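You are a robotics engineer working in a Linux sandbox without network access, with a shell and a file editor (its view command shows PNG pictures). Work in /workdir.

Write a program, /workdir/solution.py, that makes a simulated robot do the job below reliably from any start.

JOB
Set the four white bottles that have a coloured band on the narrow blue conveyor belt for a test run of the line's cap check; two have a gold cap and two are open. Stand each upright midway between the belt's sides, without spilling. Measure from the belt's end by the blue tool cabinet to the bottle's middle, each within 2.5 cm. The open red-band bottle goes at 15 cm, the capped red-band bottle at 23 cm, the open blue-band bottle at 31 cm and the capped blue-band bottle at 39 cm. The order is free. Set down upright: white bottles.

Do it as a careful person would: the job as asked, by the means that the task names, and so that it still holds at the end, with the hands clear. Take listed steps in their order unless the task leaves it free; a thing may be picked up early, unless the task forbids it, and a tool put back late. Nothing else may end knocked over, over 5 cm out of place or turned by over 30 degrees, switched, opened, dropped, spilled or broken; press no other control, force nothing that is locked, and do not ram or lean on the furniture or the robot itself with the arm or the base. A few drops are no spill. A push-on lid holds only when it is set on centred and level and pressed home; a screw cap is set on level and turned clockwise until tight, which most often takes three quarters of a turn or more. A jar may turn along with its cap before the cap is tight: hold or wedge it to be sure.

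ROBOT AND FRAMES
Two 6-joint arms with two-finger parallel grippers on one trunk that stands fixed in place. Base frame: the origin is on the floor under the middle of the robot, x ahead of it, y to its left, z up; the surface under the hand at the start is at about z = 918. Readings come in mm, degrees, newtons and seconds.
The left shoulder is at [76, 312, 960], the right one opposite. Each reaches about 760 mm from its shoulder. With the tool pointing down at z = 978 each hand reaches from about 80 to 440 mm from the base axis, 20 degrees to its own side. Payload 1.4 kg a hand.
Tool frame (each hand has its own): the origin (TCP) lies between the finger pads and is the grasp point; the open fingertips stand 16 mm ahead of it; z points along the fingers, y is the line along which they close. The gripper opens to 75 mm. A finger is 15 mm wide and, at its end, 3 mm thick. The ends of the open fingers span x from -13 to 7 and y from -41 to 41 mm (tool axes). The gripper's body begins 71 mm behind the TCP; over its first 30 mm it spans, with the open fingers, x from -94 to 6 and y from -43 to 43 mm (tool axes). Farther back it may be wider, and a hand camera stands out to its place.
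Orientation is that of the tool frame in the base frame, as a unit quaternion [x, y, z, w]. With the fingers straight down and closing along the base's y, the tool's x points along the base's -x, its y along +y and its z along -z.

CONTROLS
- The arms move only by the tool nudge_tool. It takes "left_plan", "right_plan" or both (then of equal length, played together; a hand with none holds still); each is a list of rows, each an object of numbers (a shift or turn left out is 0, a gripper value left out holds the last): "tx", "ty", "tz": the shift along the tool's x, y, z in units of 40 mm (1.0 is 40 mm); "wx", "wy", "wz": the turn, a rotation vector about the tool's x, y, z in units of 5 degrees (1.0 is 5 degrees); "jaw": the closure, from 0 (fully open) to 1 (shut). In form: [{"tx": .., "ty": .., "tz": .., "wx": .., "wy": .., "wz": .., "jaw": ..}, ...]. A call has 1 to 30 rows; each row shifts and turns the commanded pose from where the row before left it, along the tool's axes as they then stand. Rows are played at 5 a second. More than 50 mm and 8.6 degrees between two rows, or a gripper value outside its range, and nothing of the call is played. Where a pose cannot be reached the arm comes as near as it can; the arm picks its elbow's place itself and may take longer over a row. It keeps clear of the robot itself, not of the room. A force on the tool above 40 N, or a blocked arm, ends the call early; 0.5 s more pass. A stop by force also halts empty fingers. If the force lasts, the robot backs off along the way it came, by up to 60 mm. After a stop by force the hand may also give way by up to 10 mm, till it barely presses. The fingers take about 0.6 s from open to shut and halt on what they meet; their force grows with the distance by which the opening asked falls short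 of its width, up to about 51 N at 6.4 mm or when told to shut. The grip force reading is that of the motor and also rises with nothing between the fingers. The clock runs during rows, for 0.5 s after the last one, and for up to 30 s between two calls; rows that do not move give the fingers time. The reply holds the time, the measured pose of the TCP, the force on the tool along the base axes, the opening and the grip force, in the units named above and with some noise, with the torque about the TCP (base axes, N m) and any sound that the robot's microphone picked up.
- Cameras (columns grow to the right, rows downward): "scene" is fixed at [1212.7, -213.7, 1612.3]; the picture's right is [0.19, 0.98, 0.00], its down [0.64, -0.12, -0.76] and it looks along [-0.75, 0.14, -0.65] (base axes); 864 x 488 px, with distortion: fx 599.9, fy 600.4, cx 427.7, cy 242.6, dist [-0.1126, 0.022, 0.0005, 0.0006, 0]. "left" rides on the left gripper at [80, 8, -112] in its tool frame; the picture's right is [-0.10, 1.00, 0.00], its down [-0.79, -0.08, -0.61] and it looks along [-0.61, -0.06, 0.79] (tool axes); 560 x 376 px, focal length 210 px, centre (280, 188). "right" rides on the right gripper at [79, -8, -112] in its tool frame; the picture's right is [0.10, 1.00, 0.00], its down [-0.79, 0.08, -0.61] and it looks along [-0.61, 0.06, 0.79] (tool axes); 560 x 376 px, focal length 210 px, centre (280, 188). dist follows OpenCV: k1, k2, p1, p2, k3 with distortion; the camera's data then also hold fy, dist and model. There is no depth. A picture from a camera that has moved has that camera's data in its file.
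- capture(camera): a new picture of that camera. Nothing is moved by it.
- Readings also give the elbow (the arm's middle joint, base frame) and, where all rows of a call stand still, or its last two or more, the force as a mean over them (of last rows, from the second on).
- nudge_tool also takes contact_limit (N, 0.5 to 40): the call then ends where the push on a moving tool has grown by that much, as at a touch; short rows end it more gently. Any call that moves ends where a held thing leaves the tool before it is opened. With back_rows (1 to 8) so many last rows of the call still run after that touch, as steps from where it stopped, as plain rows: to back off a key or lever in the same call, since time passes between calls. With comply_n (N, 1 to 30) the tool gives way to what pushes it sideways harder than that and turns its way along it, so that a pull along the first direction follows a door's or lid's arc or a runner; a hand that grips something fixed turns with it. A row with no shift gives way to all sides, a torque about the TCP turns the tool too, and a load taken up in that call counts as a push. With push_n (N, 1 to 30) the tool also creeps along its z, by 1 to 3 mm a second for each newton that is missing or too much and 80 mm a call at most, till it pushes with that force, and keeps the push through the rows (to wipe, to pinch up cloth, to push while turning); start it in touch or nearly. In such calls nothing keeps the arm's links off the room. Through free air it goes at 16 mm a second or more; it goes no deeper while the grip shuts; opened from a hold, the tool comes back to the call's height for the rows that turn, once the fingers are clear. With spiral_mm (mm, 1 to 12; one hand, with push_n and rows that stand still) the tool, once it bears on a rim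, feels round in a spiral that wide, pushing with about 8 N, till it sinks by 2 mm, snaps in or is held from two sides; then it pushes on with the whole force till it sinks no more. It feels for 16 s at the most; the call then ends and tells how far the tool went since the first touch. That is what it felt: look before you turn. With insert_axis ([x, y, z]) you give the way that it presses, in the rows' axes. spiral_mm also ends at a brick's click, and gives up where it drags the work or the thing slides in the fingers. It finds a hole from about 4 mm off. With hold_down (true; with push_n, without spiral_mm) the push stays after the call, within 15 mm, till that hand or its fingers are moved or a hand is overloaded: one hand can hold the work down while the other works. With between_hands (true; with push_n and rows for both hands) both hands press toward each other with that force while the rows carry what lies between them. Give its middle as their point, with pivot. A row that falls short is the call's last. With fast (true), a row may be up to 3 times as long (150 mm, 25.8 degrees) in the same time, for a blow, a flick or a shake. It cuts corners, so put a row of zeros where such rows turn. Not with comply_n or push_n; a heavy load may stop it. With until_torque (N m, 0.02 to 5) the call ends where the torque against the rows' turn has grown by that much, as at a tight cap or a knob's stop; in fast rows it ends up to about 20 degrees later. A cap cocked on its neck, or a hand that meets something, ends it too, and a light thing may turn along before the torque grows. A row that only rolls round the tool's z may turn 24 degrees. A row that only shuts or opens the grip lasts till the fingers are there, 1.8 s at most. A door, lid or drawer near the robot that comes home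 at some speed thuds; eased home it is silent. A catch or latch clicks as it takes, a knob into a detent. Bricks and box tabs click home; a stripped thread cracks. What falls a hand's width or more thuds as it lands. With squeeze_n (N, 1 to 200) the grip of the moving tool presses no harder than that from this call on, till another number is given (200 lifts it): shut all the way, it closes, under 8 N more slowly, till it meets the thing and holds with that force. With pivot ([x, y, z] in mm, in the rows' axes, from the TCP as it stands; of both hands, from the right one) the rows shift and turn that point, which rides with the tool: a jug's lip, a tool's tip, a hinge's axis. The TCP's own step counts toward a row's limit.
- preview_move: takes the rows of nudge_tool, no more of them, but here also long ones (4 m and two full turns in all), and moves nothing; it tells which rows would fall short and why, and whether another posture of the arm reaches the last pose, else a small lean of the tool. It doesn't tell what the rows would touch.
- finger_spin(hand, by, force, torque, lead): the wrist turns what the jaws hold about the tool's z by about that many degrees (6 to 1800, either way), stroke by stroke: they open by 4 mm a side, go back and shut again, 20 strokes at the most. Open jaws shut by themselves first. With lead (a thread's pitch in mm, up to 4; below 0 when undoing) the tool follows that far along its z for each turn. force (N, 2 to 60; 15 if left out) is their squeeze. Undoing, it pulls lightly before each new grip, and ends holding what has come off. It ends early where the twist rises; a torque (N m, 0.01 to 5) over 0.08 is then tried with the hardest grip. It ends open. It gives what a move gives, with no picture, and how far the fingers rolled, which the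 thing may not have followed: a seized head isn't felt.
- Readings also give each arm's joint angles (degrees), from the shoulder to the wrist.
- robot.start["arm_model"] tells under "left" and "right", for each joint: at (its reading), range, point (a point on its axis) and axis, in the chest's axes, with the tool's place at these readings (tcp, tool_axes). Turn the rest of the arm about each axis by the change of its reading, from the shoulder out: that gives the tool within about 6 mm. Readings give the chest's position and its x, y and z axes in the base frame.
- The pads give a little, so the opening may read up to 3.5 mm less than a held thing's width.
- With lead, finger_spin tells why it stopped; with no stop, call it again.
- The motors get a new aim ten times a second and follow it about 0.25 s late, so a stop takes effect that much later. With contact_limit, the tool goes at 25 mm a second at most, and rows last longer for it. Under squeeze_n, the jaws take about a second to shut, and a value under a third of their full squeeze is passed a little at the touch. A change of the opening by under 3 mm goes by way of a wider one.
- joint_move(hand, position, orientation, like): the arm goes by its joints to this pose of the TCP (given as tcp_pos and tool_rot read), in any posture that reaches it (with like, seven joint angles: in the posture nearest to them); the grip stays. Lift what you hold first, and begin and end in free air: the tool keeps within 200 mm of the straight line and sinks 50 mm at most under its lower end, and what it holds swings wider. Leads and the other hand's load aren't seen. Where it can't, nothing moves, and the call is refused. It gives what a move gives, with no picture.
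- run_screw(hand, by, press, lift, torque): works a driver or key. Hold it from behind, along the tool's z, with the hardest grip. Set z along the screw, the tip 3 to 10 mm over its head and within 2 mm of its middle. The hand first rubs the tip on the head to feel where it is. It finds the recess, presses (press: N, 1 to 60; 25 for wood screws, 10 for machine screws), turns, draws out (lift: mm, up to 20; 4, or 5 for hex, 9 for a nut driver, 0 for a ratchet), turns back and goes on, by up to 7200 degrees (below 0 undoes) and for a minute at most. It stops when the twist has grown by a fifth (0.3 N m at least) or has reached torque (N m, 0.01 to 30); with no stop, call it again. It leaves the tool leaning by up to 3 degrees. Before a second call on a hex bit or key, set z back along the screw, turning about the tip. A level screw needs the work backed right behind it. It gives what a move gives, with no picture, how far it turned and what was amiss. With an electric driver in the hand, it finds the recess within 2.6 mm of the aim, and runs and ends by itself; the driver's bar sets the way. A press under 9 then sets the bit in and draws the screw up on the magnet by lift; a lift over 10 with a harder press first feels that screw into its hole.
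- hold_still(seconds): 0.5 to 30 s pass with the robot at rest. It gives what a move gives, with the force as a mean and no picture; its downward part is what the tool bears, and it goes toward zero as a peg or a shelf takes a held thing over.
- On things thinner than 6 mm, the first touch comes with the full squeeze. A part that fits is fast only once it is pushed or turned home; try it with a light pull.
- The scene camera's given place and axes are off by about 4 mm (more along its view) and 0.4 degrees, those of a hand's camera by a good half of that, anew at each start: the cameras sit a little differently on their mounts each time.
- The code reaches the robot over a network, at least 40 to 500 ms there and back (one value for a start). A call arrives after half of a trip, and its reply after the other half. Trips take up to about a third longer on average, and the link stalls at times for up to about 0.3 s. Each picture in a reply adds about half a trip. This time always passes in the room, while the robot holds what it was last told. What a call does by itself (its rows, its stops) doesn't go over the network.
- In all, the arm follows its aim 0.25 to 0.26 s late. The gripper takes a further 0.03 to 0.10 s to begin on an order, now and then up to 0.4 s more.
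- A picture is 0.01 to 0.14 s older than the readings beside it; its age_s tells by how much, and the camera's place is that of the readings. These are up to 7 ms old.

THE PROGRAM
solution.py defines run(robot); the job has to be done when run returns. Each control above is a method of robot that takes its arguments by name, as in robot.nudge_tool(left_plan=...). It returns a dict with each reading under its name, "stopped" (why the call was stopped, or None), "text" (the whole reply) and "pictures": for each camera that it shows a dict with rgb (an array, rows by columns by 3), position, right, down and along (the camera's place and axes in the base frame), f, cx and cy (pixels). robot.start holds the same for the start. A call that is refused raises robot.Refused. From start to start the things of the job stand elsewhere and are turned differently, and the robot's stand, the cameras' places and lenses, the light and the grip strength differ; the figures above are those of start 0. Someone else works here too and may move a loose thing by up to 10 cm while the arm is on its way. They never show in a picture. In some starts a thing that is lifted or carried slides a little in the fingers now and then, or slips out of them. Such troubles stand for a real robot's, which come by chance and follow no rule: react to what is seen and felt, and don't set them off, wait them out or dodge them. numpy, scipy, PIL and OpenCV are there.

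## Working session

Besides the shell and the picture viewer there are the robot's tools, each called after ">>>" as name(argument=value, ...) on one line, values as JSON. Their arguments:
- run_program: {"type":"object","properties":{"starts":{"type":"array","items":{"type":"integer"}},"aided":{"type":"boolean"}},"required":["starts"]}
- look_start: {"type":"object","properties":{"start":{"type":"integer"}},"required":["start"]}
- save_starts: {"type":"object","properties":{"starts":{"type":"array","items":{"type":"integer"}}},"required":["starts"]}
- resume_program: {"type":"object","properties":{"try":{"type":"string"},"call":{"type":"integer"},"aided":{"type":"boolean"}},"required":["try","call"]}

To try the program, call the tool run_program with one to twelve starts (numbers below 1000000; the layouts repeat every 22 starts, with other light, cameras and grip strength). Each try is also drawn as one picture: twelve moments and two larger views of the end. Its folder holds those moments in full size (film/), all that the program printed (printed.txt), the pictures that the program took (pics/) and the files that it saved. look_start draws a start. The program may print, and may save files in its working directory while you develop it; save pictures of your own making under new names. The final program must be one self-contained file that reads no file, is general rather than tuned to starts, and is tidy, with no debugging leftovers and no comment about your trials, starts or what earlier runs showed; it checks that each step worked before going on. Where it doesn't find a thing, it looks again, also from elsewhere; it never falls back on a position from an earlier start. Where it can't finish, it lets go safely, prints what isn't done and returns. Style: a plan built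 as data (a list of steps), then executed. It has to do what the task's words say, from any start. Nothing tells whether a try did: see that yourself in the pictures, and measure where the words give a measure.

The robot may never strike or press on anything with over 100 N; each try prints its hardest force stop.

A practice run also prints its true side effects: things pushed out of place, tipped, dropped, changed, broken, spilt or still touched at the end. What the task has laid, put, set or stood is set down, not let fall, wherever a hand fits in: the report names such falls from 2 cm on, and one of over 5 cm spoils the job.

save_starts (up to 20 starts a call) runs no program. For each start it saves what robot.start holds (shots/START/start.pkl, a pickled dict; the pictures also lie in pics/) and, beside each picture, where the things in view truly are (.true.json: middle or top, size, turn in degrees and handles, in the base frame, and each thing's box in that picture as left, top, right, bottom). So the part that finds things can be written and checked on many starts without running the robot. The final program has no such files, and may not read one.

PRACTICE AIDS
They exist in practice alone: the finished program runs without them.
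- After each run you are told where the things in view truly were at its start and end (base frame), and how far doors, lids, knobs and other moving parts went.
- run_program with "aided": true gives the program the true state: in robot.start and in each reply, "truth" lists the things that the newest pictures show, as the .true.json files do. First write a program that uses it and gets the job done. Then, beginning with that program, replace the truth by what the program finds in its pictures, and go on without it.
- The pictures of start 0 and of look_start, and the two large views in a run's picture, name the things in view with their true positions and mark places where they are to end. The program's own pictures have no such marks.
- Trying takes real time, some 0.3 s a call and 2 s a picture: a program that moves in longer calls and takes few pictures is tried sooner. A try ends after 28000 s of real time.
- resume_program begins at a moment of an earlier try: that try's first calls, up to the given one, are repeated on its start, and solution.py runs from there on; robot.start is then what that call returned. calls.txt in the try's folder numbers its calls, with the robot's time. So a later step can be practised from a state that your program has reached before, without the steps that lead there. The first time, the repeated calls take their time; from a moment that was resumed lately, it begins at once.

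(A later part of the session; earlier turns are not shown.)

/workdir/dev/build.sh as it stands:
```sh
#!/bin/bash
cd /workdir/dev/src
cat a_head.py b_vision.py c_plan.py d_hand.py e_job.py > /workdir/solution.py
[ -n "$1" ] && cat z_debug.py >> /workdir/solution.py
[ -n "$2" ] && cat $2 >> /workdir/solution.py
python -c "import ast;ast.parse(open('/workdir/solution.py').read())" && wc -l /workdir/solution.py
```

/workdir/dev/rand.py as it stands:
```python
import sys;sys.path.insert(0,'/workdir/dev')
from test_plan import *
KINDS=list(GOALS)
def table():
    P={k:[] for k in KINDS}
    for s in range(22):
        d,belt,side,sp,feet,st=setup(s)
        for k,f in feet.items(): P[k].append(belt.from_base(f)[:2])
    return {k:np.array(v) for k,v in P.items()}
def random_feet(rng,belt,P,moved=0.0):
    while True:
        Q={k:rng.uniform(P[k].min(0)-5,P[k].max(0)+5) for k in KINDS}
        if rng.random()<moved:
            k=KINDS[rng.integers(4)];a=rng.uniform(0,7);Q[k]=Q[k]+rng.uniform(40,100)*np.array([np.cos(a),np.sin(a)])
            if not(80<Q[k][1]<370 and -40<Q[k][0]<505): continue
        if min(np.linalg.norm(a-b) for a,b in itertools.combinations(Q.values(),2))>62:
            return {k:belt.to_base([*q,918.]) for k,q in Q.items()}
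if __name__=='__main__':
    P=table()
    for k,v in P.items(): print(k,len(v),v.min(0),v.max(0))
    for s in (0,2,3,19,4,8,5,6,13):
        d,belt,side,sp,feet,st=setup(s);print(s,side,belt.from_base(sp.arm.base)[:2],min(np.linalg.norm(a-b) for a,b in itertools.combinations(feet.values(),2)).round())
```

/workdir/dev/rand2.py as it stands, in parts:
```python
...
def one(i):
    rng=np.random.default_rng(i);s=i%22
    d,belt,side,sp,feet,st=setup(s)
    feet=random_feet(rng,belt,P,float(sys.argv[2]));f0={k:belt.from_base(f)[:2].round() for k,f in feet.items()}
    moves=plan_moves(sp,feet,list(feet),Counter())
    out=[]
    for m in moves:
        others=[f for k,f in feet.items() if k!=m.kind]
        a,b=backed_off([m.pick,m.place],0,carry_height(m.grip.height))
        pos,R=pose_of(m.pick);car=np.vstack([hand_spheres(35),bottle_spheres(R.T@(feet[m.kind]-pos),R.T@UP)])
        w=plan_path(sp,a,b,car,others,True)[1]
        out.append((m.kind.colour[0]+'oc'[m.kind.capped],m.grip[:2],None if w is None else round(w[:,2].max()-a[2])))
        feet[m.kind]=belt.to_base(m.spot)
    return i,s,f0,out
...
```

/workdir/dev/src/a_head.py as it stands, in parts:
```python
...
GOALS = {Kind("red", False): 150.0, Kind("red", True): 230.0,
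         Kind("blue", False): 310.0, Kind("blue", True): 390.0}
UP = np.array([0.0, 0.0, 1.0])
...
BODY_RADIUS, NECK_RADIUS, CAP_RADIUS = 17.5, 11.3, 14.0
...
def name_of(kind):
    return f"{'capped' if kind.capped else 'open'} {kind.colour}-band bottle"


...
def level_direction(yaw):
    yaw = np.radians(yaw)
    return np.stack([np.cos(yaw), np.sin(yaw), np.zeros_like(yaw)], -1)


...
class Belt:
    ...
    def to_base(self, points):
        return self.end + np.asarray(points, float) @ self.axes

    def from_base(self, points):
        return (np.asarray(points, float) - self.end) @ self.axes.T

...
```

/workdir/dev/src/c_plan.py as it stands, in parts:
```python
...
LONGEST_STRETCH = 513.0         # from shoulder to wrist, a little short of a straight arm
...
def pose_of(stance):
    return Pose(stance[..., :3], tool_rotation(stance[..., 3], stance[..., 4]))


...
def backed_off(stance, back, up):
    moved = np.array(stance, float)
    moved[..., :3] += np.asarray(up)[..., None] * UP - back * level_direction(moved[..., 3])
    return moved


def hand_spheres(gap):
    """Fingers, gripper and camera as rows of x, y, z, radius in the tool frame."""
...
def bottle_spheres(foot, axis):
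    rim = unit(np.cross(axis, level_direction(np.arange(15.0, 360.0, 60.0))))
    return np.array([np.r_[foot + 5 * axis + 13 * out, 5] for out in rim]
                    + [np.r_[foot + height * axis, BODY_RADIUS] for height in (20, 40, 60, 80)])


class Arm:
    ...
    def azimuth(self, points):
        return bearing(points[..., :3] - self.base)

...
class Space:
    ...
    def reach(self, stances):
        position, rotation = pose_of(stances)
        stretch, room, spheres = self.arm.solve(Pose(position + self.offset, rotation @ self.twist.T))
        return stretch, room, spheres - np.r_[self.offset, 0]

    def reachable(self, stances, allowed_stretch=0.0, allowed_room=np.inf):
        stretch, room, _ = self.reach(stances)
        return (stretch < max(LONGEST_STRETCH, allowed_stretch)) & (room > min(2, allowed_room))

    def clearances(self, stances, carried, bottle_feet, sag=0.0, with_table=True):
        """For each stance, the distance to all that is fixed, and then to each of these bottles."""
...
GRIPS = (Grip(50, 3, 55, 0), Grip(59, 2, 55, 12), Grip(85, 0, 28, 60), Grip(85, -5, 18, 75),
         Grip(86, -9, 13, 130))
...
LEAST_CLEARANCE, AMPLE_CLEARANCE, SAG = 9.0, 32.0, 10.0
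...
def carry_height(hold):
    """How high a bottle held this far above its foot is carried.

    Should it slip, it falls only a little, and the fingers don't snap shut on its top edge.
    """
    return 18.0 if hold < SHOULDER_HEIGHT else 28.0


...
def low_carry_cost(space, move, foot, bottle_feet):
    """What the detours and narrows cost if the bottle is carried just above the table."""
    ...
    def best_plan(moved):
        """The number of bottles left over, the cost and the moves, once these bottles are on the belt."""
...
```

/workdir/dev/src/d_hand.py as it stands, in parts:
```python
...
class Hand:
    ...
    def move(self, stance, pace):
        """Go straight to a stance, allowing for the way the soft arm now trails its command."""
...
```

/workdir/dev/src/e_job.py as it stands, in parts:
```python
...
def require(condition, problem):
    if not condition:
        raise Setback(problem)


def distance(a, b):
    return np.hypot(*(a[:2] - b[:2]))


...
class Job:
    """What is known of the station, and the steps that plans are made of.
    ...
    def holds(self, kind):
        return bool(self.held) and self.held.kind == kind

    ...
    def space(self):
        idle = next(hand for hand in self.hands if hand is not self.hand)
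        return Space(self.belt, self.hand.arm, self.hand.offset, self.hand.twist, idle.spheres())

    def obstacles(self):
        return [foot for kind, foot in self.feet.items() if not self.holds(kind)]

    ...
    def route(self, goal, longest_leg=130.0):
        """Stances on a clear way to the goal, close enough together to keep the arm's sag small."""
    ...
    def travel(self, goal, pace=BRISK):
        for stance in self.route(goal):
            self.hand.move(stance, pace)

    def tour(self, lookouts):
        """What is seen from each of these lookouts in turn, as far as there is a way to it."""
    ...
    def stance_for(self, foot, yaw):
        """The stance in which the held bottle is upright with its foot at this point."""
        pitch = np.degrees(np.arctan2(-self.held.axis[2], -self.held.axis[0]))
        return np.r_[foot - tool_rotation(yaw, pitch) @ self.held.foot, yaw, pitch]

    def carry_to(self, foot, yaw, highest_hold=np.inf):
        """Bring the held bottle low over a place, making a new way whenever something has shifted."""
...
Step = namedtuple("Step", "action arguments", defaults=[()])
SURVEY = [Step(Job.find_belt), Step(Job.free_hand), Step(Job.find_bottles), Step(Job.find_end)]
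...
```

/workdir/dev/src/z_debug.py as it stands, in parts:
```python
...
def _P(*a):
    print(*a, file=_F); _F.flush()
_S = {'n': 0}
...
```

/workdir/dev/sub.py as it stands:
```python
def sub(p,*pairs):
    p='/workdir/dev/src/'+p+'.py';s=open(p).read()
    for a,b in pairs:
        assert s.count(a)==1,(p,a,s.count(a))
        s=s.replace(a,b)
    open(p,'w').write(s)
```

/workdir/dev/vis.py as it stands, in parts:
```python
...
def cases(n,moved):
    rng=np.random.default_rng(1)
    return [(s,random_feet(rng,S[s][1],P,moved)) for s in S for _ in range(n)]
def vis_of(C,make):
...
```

```bash
cd /workdir; cat > dev/vis2.py <<'EOF'
import sys;sys.path.insert(0,'/workdir/dev')
from vis import *
import pickle
from multiprocessing import Pool
def facing(sp,belt,u,v,radius,turn_,height,pitch):
    az=sp.arm.azimuth(belt.to_base([u,v,0]));p=sp.arm.base+radius*level_direction(az)
    return np.r_[p[:2],height,az+turn_,pitch]
C=cases(60,0.5)
OLD=[(260, 220, 190,0, 1130, 52), (80, 220, 220,0, 1130, 52), (450, 200, 240,0, 1140, 52),(150, 80, 360,0, 1130, 52), (400, 80, 360,0, 1130, 52)]
cands=OLD+[(u,v,r,t,h,p) for u,v,ts in((-60,220,(30,45,60)),(30,220,(30,45,60)),(120,220,(30,45)),(420,220,(-30,-45)),(500,220,(-30,-45,-60)),(600,220,(-30,-45,-60))) for r in(220,290,360) for t in ts for h in(1090,1130,1170) for p in (40,46,52)]
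def one(l): return vis_of(C,lambda sp,b:facing(sp,b,*l))
if __name__=='__main__':
    with Pool(2) as p: R=p.map(one,cands)
    pickle.dump((cands,R),open('/workdir/dev/vis2.pkl','wb'))
    for first in ([0],[0,1,2],[0,1,2,3,4]):
        acc=np.any([R[i][0] for i in first],0);print(first,acc.all(1).mean())
        for _ in range(5):
            sc=np.array([(acc|r[0]).all(1).mean() for r in R]);i=sc.argmax();acc|=R[i][0];print('   ',cands[i],R[i][1],'%.3f'%sc[i])
EOF
export OMP_NUM_THREADS=1; time python dev/vis2.py
```

```text
[0] 0.5555555555555556
    (150, 80, 360, 0, 1130, 52) [] 0.804
    (400, 80, 360, 0, 1130, 52) [] 0.839
    (80, 220, 220, 0, 1130, 52) [] 0.863
    (120, 220, 360, 45, 1130, 52) [] 0.883
    (450, 200, 240, 0, 1140, 52) [6] 0.896
[0, 1, 2] 0.7759259259259259
    (120, 220, 360, 45, 1090, 52) [] 0.865
    (420, 220, 290, -45, 1130, 52) [] 0.894
    (420, 220, 220, -45, 1090, 46) [] 0.902
    (400, 80, 360, 0, 1130, 52) [] 0.907
    (120, 220, 220, 45, 1090, 46) [] 0.913
[0, 1, 2, 3, 4] 0.8759259259259259
    (120, 220, 360, 45, 1130, 52) [] 0.896
    (420, 220, 220, -45, 1090, 46) [] 0.907
    (420, 220, 360, -45, 1130, 52) [] 0.915
    (120, 220, 220, 45, 1090, 46) [] 0.920
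    (30, 220, 220, 30, 1090, 52) [] 0.922
real	0m25.552s
user	0m48.917s
sys	0m0.075s
```

```bash
cd /workdir; python - <<'EOF'
s=open('dev/vis2.py').read()
s=s.replace("((-60,220,(30,45,60)),(30,220,(30,45,60)),(120,220,(30,45)),(420,220,(-30,-45)),(500,220,(-30,-45,-60)),(600,220,(-30,-45,-60)))","((-120,220,(-30,-45,-60)),(-40,220,(-30,-45,-60)),(40,220,(-30,-45,-60)),(120,220,(-30,-45)),(400,220,(30,45)),(480,220,(30,45,60)),(560,220,(30,45,60)),(660,220,(30,45,60)))")
open('dev/vis2.py','w').write(s)
EOF
export OMP_NUM_THREADS=1; time python dev/vis2.py
```

```text
[0] 0.5555555555555556
    (-40, 220, 290, -60, 1090, 46) [] 0.930
    (400, 220, 290, 30, 1130, 52) [] 0.983
    (40, 220, 290, -30, 1170, 40) [] 0.996
    (400, 220, 220, 45, 1090, 40) [6] 1.000
    (260, 220, 190, 0, 1130, 52) [] 1.000
[0, 1, 2] 0.7759259259259259
    (-40, 220, 290, -60, 1090, 46) [] 0.972
    (400, 220, 290, 30, 1130, 52) [] 0.993
    (-40, 220, 220, -45, 1090, 46) [] 1.000
    (260, 220, 190, 0, 1130, 52) [] 1.000
    (260, 220, 190, 0, 1130, 52) [] 1.000
[0, 1, 2, 3, 4] 0.8759259259259259
    (40, 220, 290, -60, 1090, 52) [] 0.985
    (-40, 220, 220, -45, 1090, 46) [] 0.994
    (400, 220, 220, 30, 1090, 40) [6] 1.000
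    (260, 220, 190, 0, 1130, 52) [] 1.000
    (260, 220, 190, 0, 1130, 52) [] 1.000
real	0m51.996s
user	1m41.763s
sys	0m0.090s
```

```bash
cd /workdir; cat > dev/vis3.py <<'EOF'
import sys;sys.path.insert(0,'/workdir/dev')
from vis2 import *
C=cases(150,0.5)
for L in ([(260,220,190,0,1130,52),(0,220,290,-50,1110,46),(400,220,290,30,1130,52),(150,80,360,0,1130,52),(400,80,360,0,1130,52),(80,220,220,0,1130,52),(450,200,240,0,1140,52),(40,220,290,-25,1160,42),(400,220,220,45,1100,40)],
          [(260,220,190,0,1130,52),(80,220,220,0,1130,52),(0,220,290,-50,1110,46),(420,220,290,35,1120,48),(450,200,240,0,1140,52),(150,80,360,0,1130,52),(400,80,360,0,1130,52)],
          [(260,220,190,0,1130,52),(400,220,290,30,1130,52),(0,220,290,-50,1110,46),(40,220,220,-20,1130,48),(450,200,240,0,1140,52),(150,80,360,0,1130,52),(400,80,360,0,1130,52)]):
    acc=np.zeros((len(C),4),int)
    for l in L:
        V,bad=vis_of(C,lambda sp,b:facing(sp,b,*l));acc+=V
        rooms=[round(float(S[s][3].reach(facing(S[s][3],S[s][1],*l))[1])) for s in S]
        print(l,bad,'%.3f'%V.all(1).mean(),'%.3f'%(acc>0).all(1).mean(),'twice %.3f'%(acc>1).all(1).mean(),rooms)
    print()
EOF
export OMP_NUM_THREADS=1; time python dev/vis3.py
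```

```text
(260, 220, 190, 0, 1130, 52) [] 0.559 0.559 twice 0.000 [10, 10, 10, 10, 10, 10, 10, 10, 10]
(0, 220, 290, -50, 1110, 46) [] 0.500 0.895 twice 0.273 [9, 9, 9, 9, 9, 9, 9, 9, 9]
(400, 220, 290, 30, 1130, 52) [] 0.332 0.964 twice 0.719 [12, 12, 12, 12, 12, 12, 12, 12, 12]
(150, 80, 360, 0, 1130, 52) [] 0.013 0.969 twice 0.801 [21, 21, 21, 21, 21, 21, 21, 21, 21]
(400, 80, 360, 0, 1130, 52) [] 0.008 0.970 twice 0.827 [21, 21, 21, 21, 21, 21, 21, 21, 21]
(80, 220, 220, 0, 1130, 52) [] 0.267 0.972 twice 0.844 [13, 13, 13, 13, 13, 13, 13, 13, 13]
(450, 200, 240, 0, 1140, 52) [6] 0.176 0.973 twice 0.863 [13, 13, 13, 13, 13, 13, 13, 13, 13]
(40, 220, 290, -25, 1160, 42) [] 0.036 0.973 twice 0.876 [19, 19, 19, 19, 19, 19, 19, 19, 19]
(400, 220, 220, 45, 1100, 40) [6] 0.339 0.979 twice 0.927 [8, 8, 8, 8, 8, 8, 8, 8, 8]

(260, 220, 190, 0, 1130, 52) [] 0.559 0.559 twice 0.000 [10, 10, 10, 10, 10, 10, 10, 10, 10]
(80, 220, 220, 0, 1130, 52) [] 0.267 0.696 twice 0.199 [13, 13, 13, 13, 13, 13, 13, 13, 13]
(0, 220, 290, -50, 1110, 46) [] 0.500 0.913 twice 0.578 [9, 9, 9, 9, 9, 9, 9, 9, 9]
(420, 220, 290, 35, 1120, 48) [6] 0.292 0.963 twice 0.766 [16, 16, 16, 16, 16, 16, 16, 16, 16]
(450, 200, 240, 0, 1140, 52) [6] 0.176 0.964 twice 0.799 [13, 13, 13, 13, 13, 13, 13, 13, 13]
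(150, 80, 360, 0, 1130, 52) [] 0.013 0.970 twice 0.848 [21, 21, 21, 21, 21, 21, 21, 21, 21]
(400, 80, 360, 0, 1130, 52) [] 0.008 0.973 twice 0.861 [21, 21, 21, 21, 21, 21, 21, 21, 21]

(260, 220, 190, 0, 1130, 52) [] 0.559 0.559 twice 0.000 [10, 10, 10, 10, 10, 10, 10, 10, 10]
(400, 220, 290, 30, 1130, 52) [] 0.332 0.867 twice 0.184 [12, 12, 12, 12, 12, 12, 12, 12, 12]
(0, 220, 290, -50, 1110, 46) [] 0.500 0.964 twice 0.719 [9, 9, 9, 9, 9, 9, 9, 9, 9]
(40, 220, 220, -20, 1130, 48) [] 0.485 0.968 twice 0.806 [14, 14, 14, 14, 14, 14, 14, 14, 14]
(450, 200, 240, 0, 1140, 52) [6] 0.176 0.971 twice 0.839 [13, 13, 13, 13, 13, 13, 13, 13, 13]
(150, 80, 360, 0, 1130, 52) [] 0.013 0.971 twice 0.873 [21, 21, 21, 21, 21, 21, 21, 21, 21]
(400, 80, 360, 0, 1130, 52) [] 0.008 0.972 twice 0.882 [21, 21, 21, 21, 21, 21, 21, 21, 21]

real	0m18.689s
user	0m18.465s
sys	0m0.126s
```

```bash
cd /workdir; cat > dev/vis3.py <<'EOF'
import sys;sys.path.insert(0,'/workdir/dev')
from vis2 import *
C=cases(150,0.5)
for L in eval(sys.argv[1]):
    acc=np.zeros((len(C),4),int)
    for l in L:
        V,bad=vis_of(C,lambda sp,b:facing(sp,b,*l));acc+=V
        rooms=round(float(S[0][3].reach(facing(S[0][3],S[0][1],*l))[1]))
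        print(l,bad,'%.3f'%V.all(1).mean(),'%.3f'%(acc>0).all(1).mean(),'twice %.3f'%(acc>1).all(1).mean(),rooms)
    miss=np.argwhere(acc==0);print(Counter(C[i][0] for i,k in miss))
    for i,k in miss[::max(1,len(miss)//8)]: print('  ',C[i][0],k,[tuple(S[C[i][0]][1].from_base(f)[:2].astype(int).tolist()) for f in C[i][1].values()])
EOF
export OMP_NUM_THREADS=1; time python dev/vis3.py "[[(260,220,190,0,1130,52),(0,220,290,-50,1110,46),(400,220,290,30,1130,52),(150,80,360,0,1130,52),(400,80,360,0,1130,52),(80,220,220,0,1130,52),(450,200,240,0,1140,52)],[(260,220,190,0,1130,52),(-40,220,290,-60,1090,46),(400,220,290,30,1130,52),(40, 220, 290, -30, 1170, 40),(150,80,360,0,1130,52),(400,80,360,0,1130,52),(80,220,220,0,1130,52),(450,200,240,0,1140,52)]]"
```

```text
(260, 220, 190, 0, 1130, 52) [] 0.559 0.559 twice 0.000 10
(0, 220, 290, -50, 1110, 46) [] 0.500 0.895 twice 0.273 9
(400, 220, 290, 30, 1130, 52) [] 0.332 0.964 twice 0.719 12
(150, 80, 360, 0, 1130, 52) [] 0.013 0.969 twice 0.801 21
(400, 80, 360, 0, 1130, 52) [] 0.008 0.970 twice 0.827 21
(80, 220, 220, 0, 1130, 52) [] 0.267 0.972 twice 0.844 13
(450, 200, 240, 0, 1140, 52) [6] 0.176 0.973 twice 0.863 13
Counter({5: 19, 13: 9, 2: 5, 6: 2, 3: 1, 8: 1})
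   2 3 [(53, 232), (198, 329), (476, 114), (419, 367)]
   2 3 [(100, 220), (155, 324), (391, 269), (397, 360)]
   5 3 [(90, 205), (202, 277), (327, 268), (421, 314)]
   5 3 [(33, 179), (293, 245), (375, 184), (380, 343)]
   5 3 [(107, 131), (298, 299), (407, 154), (411, 337)]
   5 3 [(201, 99), (207, 238), (409, 206), (407, 319)]
   5 3 [(100, 186), (106, 263), (402, 206), (392, 328)]
   13 1 [(90, 248), (111, 327), (321, 174), (362, 333)]
   13 1 [(179, 227), (122, 331), (384, 183), (238, 359)]
   13 2 [(72, 241), (266, 326), (366, 215), (311, 269)]
(260, 220, 190, 0, 1130, 52) [] 0.559 0.559 twice 0.000 10
(-40, 220, 290, -60, 1090, 46) [] 0.510 0.913 twice 0.262 4
(400, 220, 290, 30, 1130, 52) [] 0.332 0.987 twice 0.767 12
(40, 220, 290, -30, 1170, 40) [] 0.022 0.991 twice 0.861 16
(150, 80, 360, 0, 1130, 52) [] 0.013 0.994 twice 0.888 21
(400, 80, 360, 0, 1130, 52) [] 0.008 0.994 twice 0.906 21
(80, 220, 220, 0, 1130, 52) [] 0.267 0.995 twice 0.913 13
(450, 200, 240, 0, 1140, 52) [6] 0.176 0.996 twice 0.933 13
Counter({13: 3, 3: 1, 8: 1})
   3 2 [(150, 124), (214, 322), (436, 271), (392, 336)]
   8 2 [(60, 142), (139, 264), (429, 190), (409, 249)]
   13 2 [(199, 148), (301, 285), (423, 265), (356, 315)]
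   13 2 [(53, 101), (179, 253), (432, 146), (380, 193)]
   13 2 [(178, 171), (195, 327), (458, 210), (384, 270)]
real	0m12.242s
user	0m12.162s
sys	0m0.052s
```

```bash
cd /workdir; cat > dev/vis4.py <<'EOF'
import sys;sys.path.insert(0,'/workdir/dev')
import vis2
from vis2 import *
vis2.C=C=cases(120,0.5)
cands=OLD+[(u,220,r,t,h,p) for u,ts in((-40,(-45,-55)),(40,(-20,-40,-55)),(150,(0,-20)),(260,(0,)),(400,(0,20,35)),(500,(20,35,50))) for r in(160,220,290) for t in ts for h in(1090,1130) for p in (46,52)]
cands=[l for l in cands if S[0][3].reach(facing(S[0][3],S[0][1],*l))[1]>=7]
if __name__=='__main__':
    with Pool(2) as p: R=p.map(one,cands)
    for first in ([0],[0,3,4]):
        acc=np.sum([R[i][0] for i in first],0);print(first);used=set(first)
        for _ in range(6):
            sc=np.array([((acc+r[0])>0).all(1).mean()+0.2*((acc+r[0])>1).all(1).mean() if j not in used else 0 for j,r in enumerate(R)]);i=sc.argmax();used.add(i);acc=acc+R[i][0];print('   ',cands[i],R[i][1],'%.3f %.3f'%((acc>0).all(1).mean(),(acc>1).all(1).mean()))
EOF
export OMP_NUM_THREADS=1; time python dev/vis4.py
```

```text
[0]
    (40, 220, 290, -55, 1090, 46) [] 0.914 0.262
    (400, 220, 290, 20, 1130, 52) [] 0.967 0.725
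    (40, 220, 220, -40, 1090, 46) [] 0.984 0.880
    (400, 80, 360, 0, 1130, 52) [] 0.993 0.928
    (150, 220, 160, -20, 1090, 52) [] 0.997 0.949
    (500, 220, 290, 35, 1130, 52) [0, 19, 8, 5] 1.000 0.967
[0, 3, 4]
    (-40, 220, 290, -55, 1090, 46) [] 0.973 0.723
    (400, 220, 220, 35, 1090, 52) [6] 0.990 0.882
    (-40, 220, 220, -45, 1090, 46) [] 0.994 0.944
    (500, 220, 290, 35, 1130, 52) [0, 19, 8, 5] 0.999 0.969
    (400, 220, 290, 35, 1130, 46) [6] 0.999 0.986
    (150, 220, 160, -20, 1090, 52) [] 1.000 0.993
real	0m37.430s
user	1m9.149s
sys	0m0.084s
```

```bash
cd /workdir/dev; python - <<'EOF'
from sub import sub
sub('c_plan',
('''Move = namedtuple("Move", "kind grip pick place spot")  # spot: where it goes, in the belt's frame
Grip = namedtuple("Grip", "height depth steepest cost")  # depth: how far the TCP passes the bottle's axis
''','''# spot: where the bottle goes, in the belt's frame; low: whether it has a way there just above the table
Move = namedtuple("Move", "kind grip pick place spot low", defaults=[True])
Grip = namedtuple("Grip", "height depth steepest cost")  # depth: how far the TCP passes the bottle's axis
'''),
('''LEAST_CLEARANCE, AMPLE_CLEARANCE, SAG = 9.0, 32.0, 10.0
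''','''LEAST_CLEARANCE, AMPLE_CLEARANCE, SAG = 9.0, 32.0, 10.0
LOW_RISES, ALL_RISES = (0, 20), (0, 20, 45, 75, 105, 140)
HIGH_CARRY_COST = 1000.0        # a bottle that slips out high up falls over
'''),
('''def plan_path(space, start, goal, carried, bottle_feet, keep_low, rises=(0, 20, 45, 75, 105, 140)):''',
 '''def plan_path(space, start, goal, carried, bottle_feet, keep_low, rises):'''),
('''    """What the detours and narrows cost if the bottle is carried just above the table."""''',
 '''    """What the detours and narrows cost if the bottle is carried just above the table; infinity if it can't be."""'''),
('''keep_low=True, rises=(0, 20))
    return min(cost - np.linalg.norm((goal - start)[:3]), 1000) / 4
''','''keep_low=True, rises=LOW_RISES)
    return (cost - np.linalg.norm((goal - start)[:3])) / 4
'''),
('''                cost += low_carry_cost(space, move, feet[kind], [obstacles[index] for index in present])
                left_over, later_cost, later_moves = best_plan(moved | {kind})
                plans.append((left_over, cost + later_cost, [move] + later_moves))
''','''                detour = low_carry_cost(space, move, feet[kind], [obstacles[index] for index in present])
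                left_over, later_cost, later_moves = best_plan(moved | {kind})
                plans.append((left_over, cost + min(detour, HIGH_CARRY_COST) + later_cost,
                              [move._replace(low=np.isfinite(detour))] + later_moves))
'''))
sub('e_job',
('''# A lookout faces the point (u, v), with the TCP this far from the arm's base, this high and this steep.
TABLE_LOOKOUTS = ((260, 220, 190, 1130, 52), (80, 220, 220, 1130, 52), (450, 200, 240, 1140, 52),
                  (150, 80, 360, 1130, 52), (400, 80, 360, 1130, 52))
END_LOOKOUTS = ((110, 0, 410, 1120, 50), (30, 0, 370, 1140, 50), (180, 0, 450, 1100, 50), (0, 0, 420, 1120, 50))
''','''# At a lookout the TCP stands `radius` from the arm's base towards the point (u, v), and the hand is
# turned from that line by `swing`. Looking across the table shows what one bottle hides behind it.
Lookout = namedtuple("Lookout", "u v radius height pitch swing", defaults=[0])
TABLE_LOOKOUTS = (Lookout(260, 220, 190, 1130, 52), Lookout(0, 220, 290, 1095, 46, swing=-55),
                  Lookout(400, 220, 290, 1130, 52, swing=25), Lookout(400, 80, 360, 1130, 52),
                  Lookout(150, 80, 360, 1130, 52), Lookout(40, 220, 220, 1095, 46, swing=-40),
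                  Lookout(400, 220, 220, 1095, 50, swing=35), Lookout(450, 200, 240, 1140, 52))
END_LOOKOUTS = (Lookout(110, 0, 410, 1120, 50), Lookout(30, 0, 370, 1140, 50),
                Lookout(180, 0, 450, 1100, 50), Lookout(0, 0, 420, 1120, 50))
'''),
('''    def obstacles(self):
        return [foot for kind, foot in self.feet.items() if not self.holds(kind)]
''','''    def obstacles(self, apart_from=None):
        return [foot for kind, foot in self.feet.items() if kind != apart_from and not self.holds(kind)]
'''),
('''        space, others = self.space(), [foot for kind, foot in self.feet.items() if kind != apart_from]
        return (space.reachable(stance, LONGEST_STRETCH + 6)
                and space.clearances(stance, hand_spheres(gap), others).min() > margin)
''','''        space = self.space()
        return (space.reachable(stance, LONGEST_STRETCH + 6)
                and space.clearances(stance, hand_spheres(gap), self.obstacles(apart_from)).min() > margin)
'''),
('''    def route(self, goal, longest_leg=130.0):''','''    def route(self, goal, rises=ALL_RISES, longest_leg=130.0):'''),
('''                               keep_low=bool(self.held))''','''                               keep_low=bool(self.held), rises=rises)'''),
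('''        for u, v, radius, height, pitch in lookouts:
            yaw = self.hand.arm.azimuth(self.belt.to_base([u, v, 0]))
            try:
                self.travel(np.r_[(self.hand.arm.base + radius * level_direction(yaw))[:2], height, yaw, pitch])
''','''        for u, v, radius, height, pitch, swing in lookouts:
            yaw = self.hand.arm.azimuth(self.belt.to_base([u, v, 0]))
            x, y, _ = self.hand.arm.base + radius * level_direction(yaw)
            try:
                self.travel(np.array([x, y, height, yaw + swing, pitch]))
'''),
('''    def carry_to(self, foot, yaw, highest_hold=np.inf):''','''    def carry_to(self, foot, yaw, rises=LOW_RISES, highest_hold=np.inf):'''),
('''self.stance_for(foot + carry_height(hold) * UP, yaw), longest_leg=85.0):''','''self.stance_for(foot + carry_height(hold) * UP, yaw), rises, longest_leg=85.0):'''),
('''        found = set()
        for _, seen_by_hand in self.tour(TABLE_LOOKOUTS):
            found |= self.in_sight
            if seen_by_hand and len(found) == len(GOALS):
                break
        self.feet = {kind: foot for kind, foot in self.feet.items() if kind in found}
        require(found, "no bottle is found")
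''','''        just_seen, found = self.in_sight, set()
        for _, seen_by_hand in self.tour(TABLE_LOOKOUTS):
            found |= self.in_sight
            if seen_by_hand and len(found) == len(GOALS):
                break
        self.feet = {kind: foot for kind, foot in self.feet.items() if kind in found | just_seen}
        require(self.feet, "no bottle is found")
'''),
('''                "something has come in the way")
''','''                "something has come in the way of the hand")
        require(not self.must_stay_low(move)
                or np.isfinite(low_carry_cost(self.space(), move, foot, self.obstacles(move.kind))),
                f"something has come in the way of the {name_of(move.kind)}")

    def must_stay_low(self, move):
        """A bottle goes over other things only if it has no low way, or if that has failed time and again."""
        return move.low and sum(self.failures[move.kind, grip] for grip in GRIPS) < 3
'''),
('''        self.carry_to(self.belt.to_base(move.spot), move.place[3], highest_hold)''',
 '''        rises = LOW_RISES if self.must_stay_low(move) else ALL_RISES
        self.carry_to(self.belt.to_base(move.spot), move.place[3], rises, highest_hold)'''),
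)
EOF
sed -i 's/car,others,True)\[1\]/car,others,True,ALL_RISES)[1]/' test_plan.py rand2.py; ./build.sh dbg; grep -n "foot = backed_off(move.pick" -A3 src/e_job.py
```

```text
1410 /workdir/solution.py
350:        foot = backed_off(move.pick, move.grip.depth, 0)
351-        require(move.kind in self.feet and distance(self.feet[move.kind], foot) < 20,
352-                f"the {name_of(move.kind)} isn't where it was")
353-        require(self.is_free(self.pick_stance(move), move.kind) and self.is_free(move.place, move.kind),
```

```bash
cd /workdir/dev; python - <<'EOF'
from sub import sub
sub('c_plan',
('''def stand_off(stance):''','''def foot_at(stance, grip):
    """Where a bottle stands that this stance holds with this grip."""
    return backed_off(stance, grip.depth, -grip.height)[:3]


def stand_off(stance):'''),
('''belt.from_base(backed_off(place, grip.depth, -grip.height)[:3]))''','''belt.from_base(foot_at(place, grip)))'''),
('''def low_carry_cost(space, move, foot, bottle_feet):''','''def low_carry_cost(space, move, bottle_feet):'''),
('''    position, rotation = pose_of(move.pick)
    carried = np.vstack([hand_spheres(2 * BODY_RADIUS), bottle_spheres((foot - position) @ rotation, UP @ rotation)])
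''','''    position, rotation = pose_of(move.pick)
    foot = (foot_at(move.pick, move.grip) - position) @ rotation
    carried = np.vstack([hand_spheres(2 * BODY_RADIUS), bottle_spheres(foot, UP @ rotation)])
'''),
('''low_carry_cost(space, move, feet[kind], [obstacles''','''low_carry_cost(space, move, [obstacles'''))
sub('e_job',
('''        foot = backed_off(move.pick, move.grip.depth, 0)
        require(move.kind in self.feet and distance(self.feet[move.kind], foot) < 20,
''','''        require(move.kind in self.feet and distance(self.feet[move.kind], foot_at(move.pick, move.grip)) < 20,
'''),
('''        require(not self.must_stay_low(move)
                or np.isfinite(low_carry_cost(self.space(), move, foot, self.obstacles(move.kind))),
                f"something has come in the way of the {name_of(move.kind)}")
''','''        if self.must_stay_low(move):
            require(np.isfinite(low_carry_cost(self.space(), move, self.obstacles(move.kind))),
                    f"something has come in the way of the {name_of(move.kind)}")
'''))
EOF
./build.sh dbg; cd /workdir; export OMP_NUM_THREADS=1 OPENBLAS_NUM_THREADS=1; time python dev/rand2.py 220 1.0
```

```text
1415 /workdir/solution.py
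[(2, 867), (20, 12)]
Counter({4: 219, 3: 1})
Counter({(50, 3): 453, (59, 2): 358, (85, 0): 51, (85, -5): 17})
106 18 [(210, 92), (131, 293), (488, 86), (284, 259)] [('bc', (59, 2), 2), ('ro', (59, 2), 2), ('rc', (50, 3), 2)]
real	5m49.157s
user	11m22.012s
sys	0m4.481s
```

```bash
cd /workdir/dev; cat > src/z_fault3.py <<'EOF'


_find = Job.find_bottles
def find_bottles(self):
    if not _S.get('toured'):
        _S['toured'] = True
        for _ in self.tour(TABLE_LOOKOUTS): _P('-- lookout done')
    _find(self)
Job.find_bottles = find_bottles
SURVEY[2] = Step(Job.find_bottles)
EOF
./build.sh dbg z_fault3.py; cat res.py | head -40
```

```text
1425 /workdir/solution.py
"""summary of runs from trace/log: final belt coordinates (truth if aided), setbacks"""
import sys,glob,re;sys.path.insert(0,'/workdir/dev')
from common import *
for pre in sys.argv[1:]:
  for run in sorted(glob.glob(f'/workdir/runs/{pre}*'),key=lambda r:(r.split('start')[0],int(r.split('start')[1]))):
    s=int(run.split('start')[1]);o,u,v=line(truth(s%22));L=pickle.load(open(run+'/log.pkl','rb'));T=open(run+'/trace.txt').read()
    last=[r['truth'] for n,a,k,r in L if r.get('truth')]
    P=sorted((round((np.array(t['centre'])-o)@u),round((np.array(t['centre'])-o)@v)) for t in last[-1] if t['name'] in('reject bottle','sample bottle')) if last else []
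    E=[(a-min((150,230,310,390),key=lambda g:abs(g-a)),b) for a,b in P]
    print(run.split('/')[-1],'calls',len(L),E,'lowerings',len(re.findall(r'\n  fit_belt',T.split('== approach',1)[-1])),[m[:60] for m in re.findall(r'SETBACK (.*)',T)],re.findall(r'STOPPED.*|REACH \d+',T))
```

>>> run_program(starts=[135,13,6], aided=true)

```text
start 135: the program ran to its end; ended at 440 s after 306 calls; force stops 0; side effects: none; picture: runs/027_start135/film.png
truly, at the start (base frame, mm): sample bottle middle [570.0, -403.0, 964.0], turned -22.0 degrees; belt's tail end top [680.0, -290.0, 920.0], turned -180.0 degrees; sample bottle middle [402.0, -269.0, 964.0], turned -52.0 degrees; reject bottle middle [373.0, -204.0, 964.0], turned -50.0 degrees; reject bottle middle [440.0, -170.0, 964.0], turned -85.0 degrees; inspection lamp switch middle [500.0, -562.0, 951.0], turned to 0.0 degrees (shut 0.0, open 90.0); microfibre cloth middle [549.0, 499.0, 893.0]; gold cap middle [402.0, -269.0, 1007.0], turned -52.0 degrees; gold cap middle [373.0, -204.0, 1007.0], turned -50.0 degrees
truly, at the end (base frame, mm): sample bottle middle [679.0, -307.0, 966.0], turned -1.0 degrees; belt's tail end top [680.0, -290.0, 920.0], turned -180.0 degrees; sample bottle middle [678.0, -390.0, 966.0], turned -126.0 degrees; reject bottle middle [678.0, -228.0, 966.0], turned -61.0 degrees; reject bottle middle [681.0, -149.0, 966.0], turned -126.0 degrees; microfibre cloth middle [549.0, 499.0, 893.0]; inspection lamp switch middle [500.0, -562.0, 951.0], turned to 0.0 degrees (shut 0.0, open 90.0); stop gate middle [622.0, -456.0, 981.0], turned to 0.0 degrees (shut 0.0, open 90.0)
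truly, parts that move: inspection lamp switch turns from 0 (shut) to 90 (open) degrees: 0 at the start, 0 to 0 on the way, 0 at the end; stop gate turns from 0 (shut) to 90 (open) degrees: 0 at the start, 0 to 0 on the way, 0 at the end; direction switch turns from 0 (shut) to 90 (open) degrees: 0 at the start, 0 to 0 on the way, 0 at the end; speed dial turns from 0 (shut) to 90 (open) degrees: 45 at the start, 45 to 45 on the way, 45 at the end; main switch turns from 0 (shut) to 90 (open) degrees: 90 at the start, 90 to 90 on the way, 90 at the end; jog button slides from 0 (shut) to 4 (open) mm: -0 at the start, -0 to -0 on the way, -0 at the end; counter reset button slides from 0 (shut) to 4 (open) mm: -0 at the start, -0 to -0 on the way, -0 at the end; stop button slides from 0 (shut) to 4 (open) mm: -0 at the start, -0 to -0 on the way, -0 at the end
Looking again, as the open red-band bottle has slid in the fingers.
Done: the open red-band bottle at 15 cm.
Done: the capped red-band bottle at 23 cm.
Done: the open blue-band bottle at 31 cm.
Done: the capped blue-band bottle at 39 cm.
calls 306 cpu 41

start 13: the program ran to its end; ended at 387 s after 283 calls; force stops 0; side effects: none; picture: runs/027_start13/film.png
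truly, at the start (base frame, mm): sample bottle middle [601.0, 260.0, 964.0], turned 127.0 degrees; belt's tail end top [615.0, 559.0, 920.0], turned -135.0 degrees; sample bottle middle [465.0, 221.0, 964.0], turned 3.0 degrees; reject bottle middle [375.0, 309.0, 964.0], turned 143.0 degrees; reject bottle middle [351.0, 513.0, 964.0], turned -57.0 degrees; gold cap middle [375.0, 309.0, 1007.0], turned 143.0 degrees; gold cap middle [465.0, 221.0, 1007.0], turned 3.0 degrees
truly, at the end (base frame, mm): sample bottle middle [627.0, 550.0, 966.0], turned -151.0 degrees; belt's tail end top [615.0, 559.0, 920.0], turned -135.0 degrees; sample bottle middle [676.0, 490.0, 966.0], turned 25.0 degrees; reject bottle middle [566.0, 607.0, 966.0], turned -179.0 degrees; reject bottle middle [512.0, 662.0, 966.0], turned -73.0 degrees; gold cap middle [566.0, 607.0, 1009.0], turned -179.0 degrees
truly, parts that move: main switch turns from 0 (shut) to 90 (open) degrees: 90 at the start, 90 to 90 on the way, 90 at the end; stop gate turns from 0 (shut) to 90 (open) degrees: 0 at the start, 0 to 0 on the way, 0 at the end; inspection lamp switch turns from 0 (shut) to 90 (open) degrees: 0 at the start, 0 to 0 on the way, 0 at the end; direction switch turns from 0 (shut) to 90 (open) degrees: 0 at the start, 0 to 0 on the way, 0 at the end; emergency stop slides from 0 (shut) to 8 (open) mm: 0 at the start, 0 to 0 on the way, 0 at the end; speed dial turns from 0 (shut) to 90 (open) degrees: 45 at the start, 45 to 45 on the way, 45 at the end; jog button slides from 0 (shut) to 4 (open) mm: -0 at the start, -0 to -0 on the way, -0 at the end; counter reset button slides from 0 (shut) to 4 (open) mm: -0 at the start, -0 to -0 on the way, -0 at the end
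Done: the open red-band bottle at 15 cm.
Done: the capped red-band bottle at 23 cm.
Done: the open blue-band bottle at 31 cm.
Done: the capped blue-band bottle at 39 cm.
calls 283 cpu 37

start 6: the program ran to its end; ended at 447 s after 259 calls; force stops 0; side effects: none; picture: runs/027_start6/film.png
truly, at the start (base frame, mm): sample bottle middle [380.0, -456.0, 964.0], turned -111.0 degrees; belt's tail end top [629.0, -544.0, 920.0], turned 135.0 degrees; sample bottle middle [343.0, -374.0, 964.0], turned -138.0 degrees; reject bottle middle [499.0, -250.0, 964.0], turned 11.0 degrees; reject bottle middle [555.0, -281.0, 964.0], turned 136.0 degrees; gold cap middle [499.0, -250.0, 1007.0], turned 11.0 degrees; gold cap middle [343.0, -374.0, 1007.0], turned -138.0 degrees; stop gate middle [471.0, -621.0, 981.0], turned to 0.0 degrees (shut 0.0, open 90.0); inspection lamp switch middle [310.0, -610.0, 951.0], turned to 0.0 degrees (shut 0.0, open 90.0); direction switch middle [686.0, -665.0, 986.0], turned to 0.0 degrees (shut 0.0, open 90.0); main switch middle [880.0, -470.0, 985.0], turned to 90.0 degrees (shut 0.0, open 90.0)
truly, at the end (base frame, mm): sample bottle middle [621.0, -557.0, 966.0], turned -128.0 degrees; belt's tail end top [629.0, -544.0, 920.0], turned 135.0 degrees; sample bottle middle [563.0, -615.0, 966.0], turned 154.0 degrees; reject bottle middle [674.0, -500.0, 966.0], turned 18.0 degrees; reject bottle middle [729.0, -444.0, 966.0], turned 92.0 degrees; inspection lamp switch middle [310.0, -610.0, 951.0], turned to 0.0 degrees (shut 0.0, open 90.0); stop gate middle [471.0, -621.0, 981.0], turned to 0.0 degrees (shut 0.0, open 90.0); gold cap middle [563.0, -615.0, 1009.0], turned 154.0 degrees
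truly, parts that move: stop gate turns from 0 (shut) to 90 (open) degrees: 0 at the start, 0 to 0 on the way, 0 at the end; inspection lamp switch turns from 0 (shut) to 90 (open) degrees: 0 at the start, 0 to 0 on the way, 0 at the end; direction switch turns from 0 (shut) to 90 (open) degrees: 0 at the start, 0 to 0 on the way, 0 at the end; main switch turns from 0 (shut) to 90 (open) degrees: 90 at the start, 90 to 90 on the way, 90 at the end; speed dial turns from 0 (shut) to 90 (open) degrees: 45 at the start, 45 to 45 on the way, 45 at the end; jog button slides from 0 (shut) to 4 (open) mm: -0 at the start, -0 to -0 on the way, -0 at the end; counter reset button slides from 0 (shut) to 4 (open) mm: -0 at the start, -0 to -0 on the way, -0 at the end; stop button slides from 0 (shut) to 4 (open) mm: -0 at the start, -0 to -0 on the way, -0 at the end
Done: the open red-band bottle at 15 cm.
Done: the capped red-band bottle at 23 cm.
Done: the open blue-band bottle at 31 cm.
Done: the capped blue-band bottle at 39 cm.
calls 259 cpu 33
```

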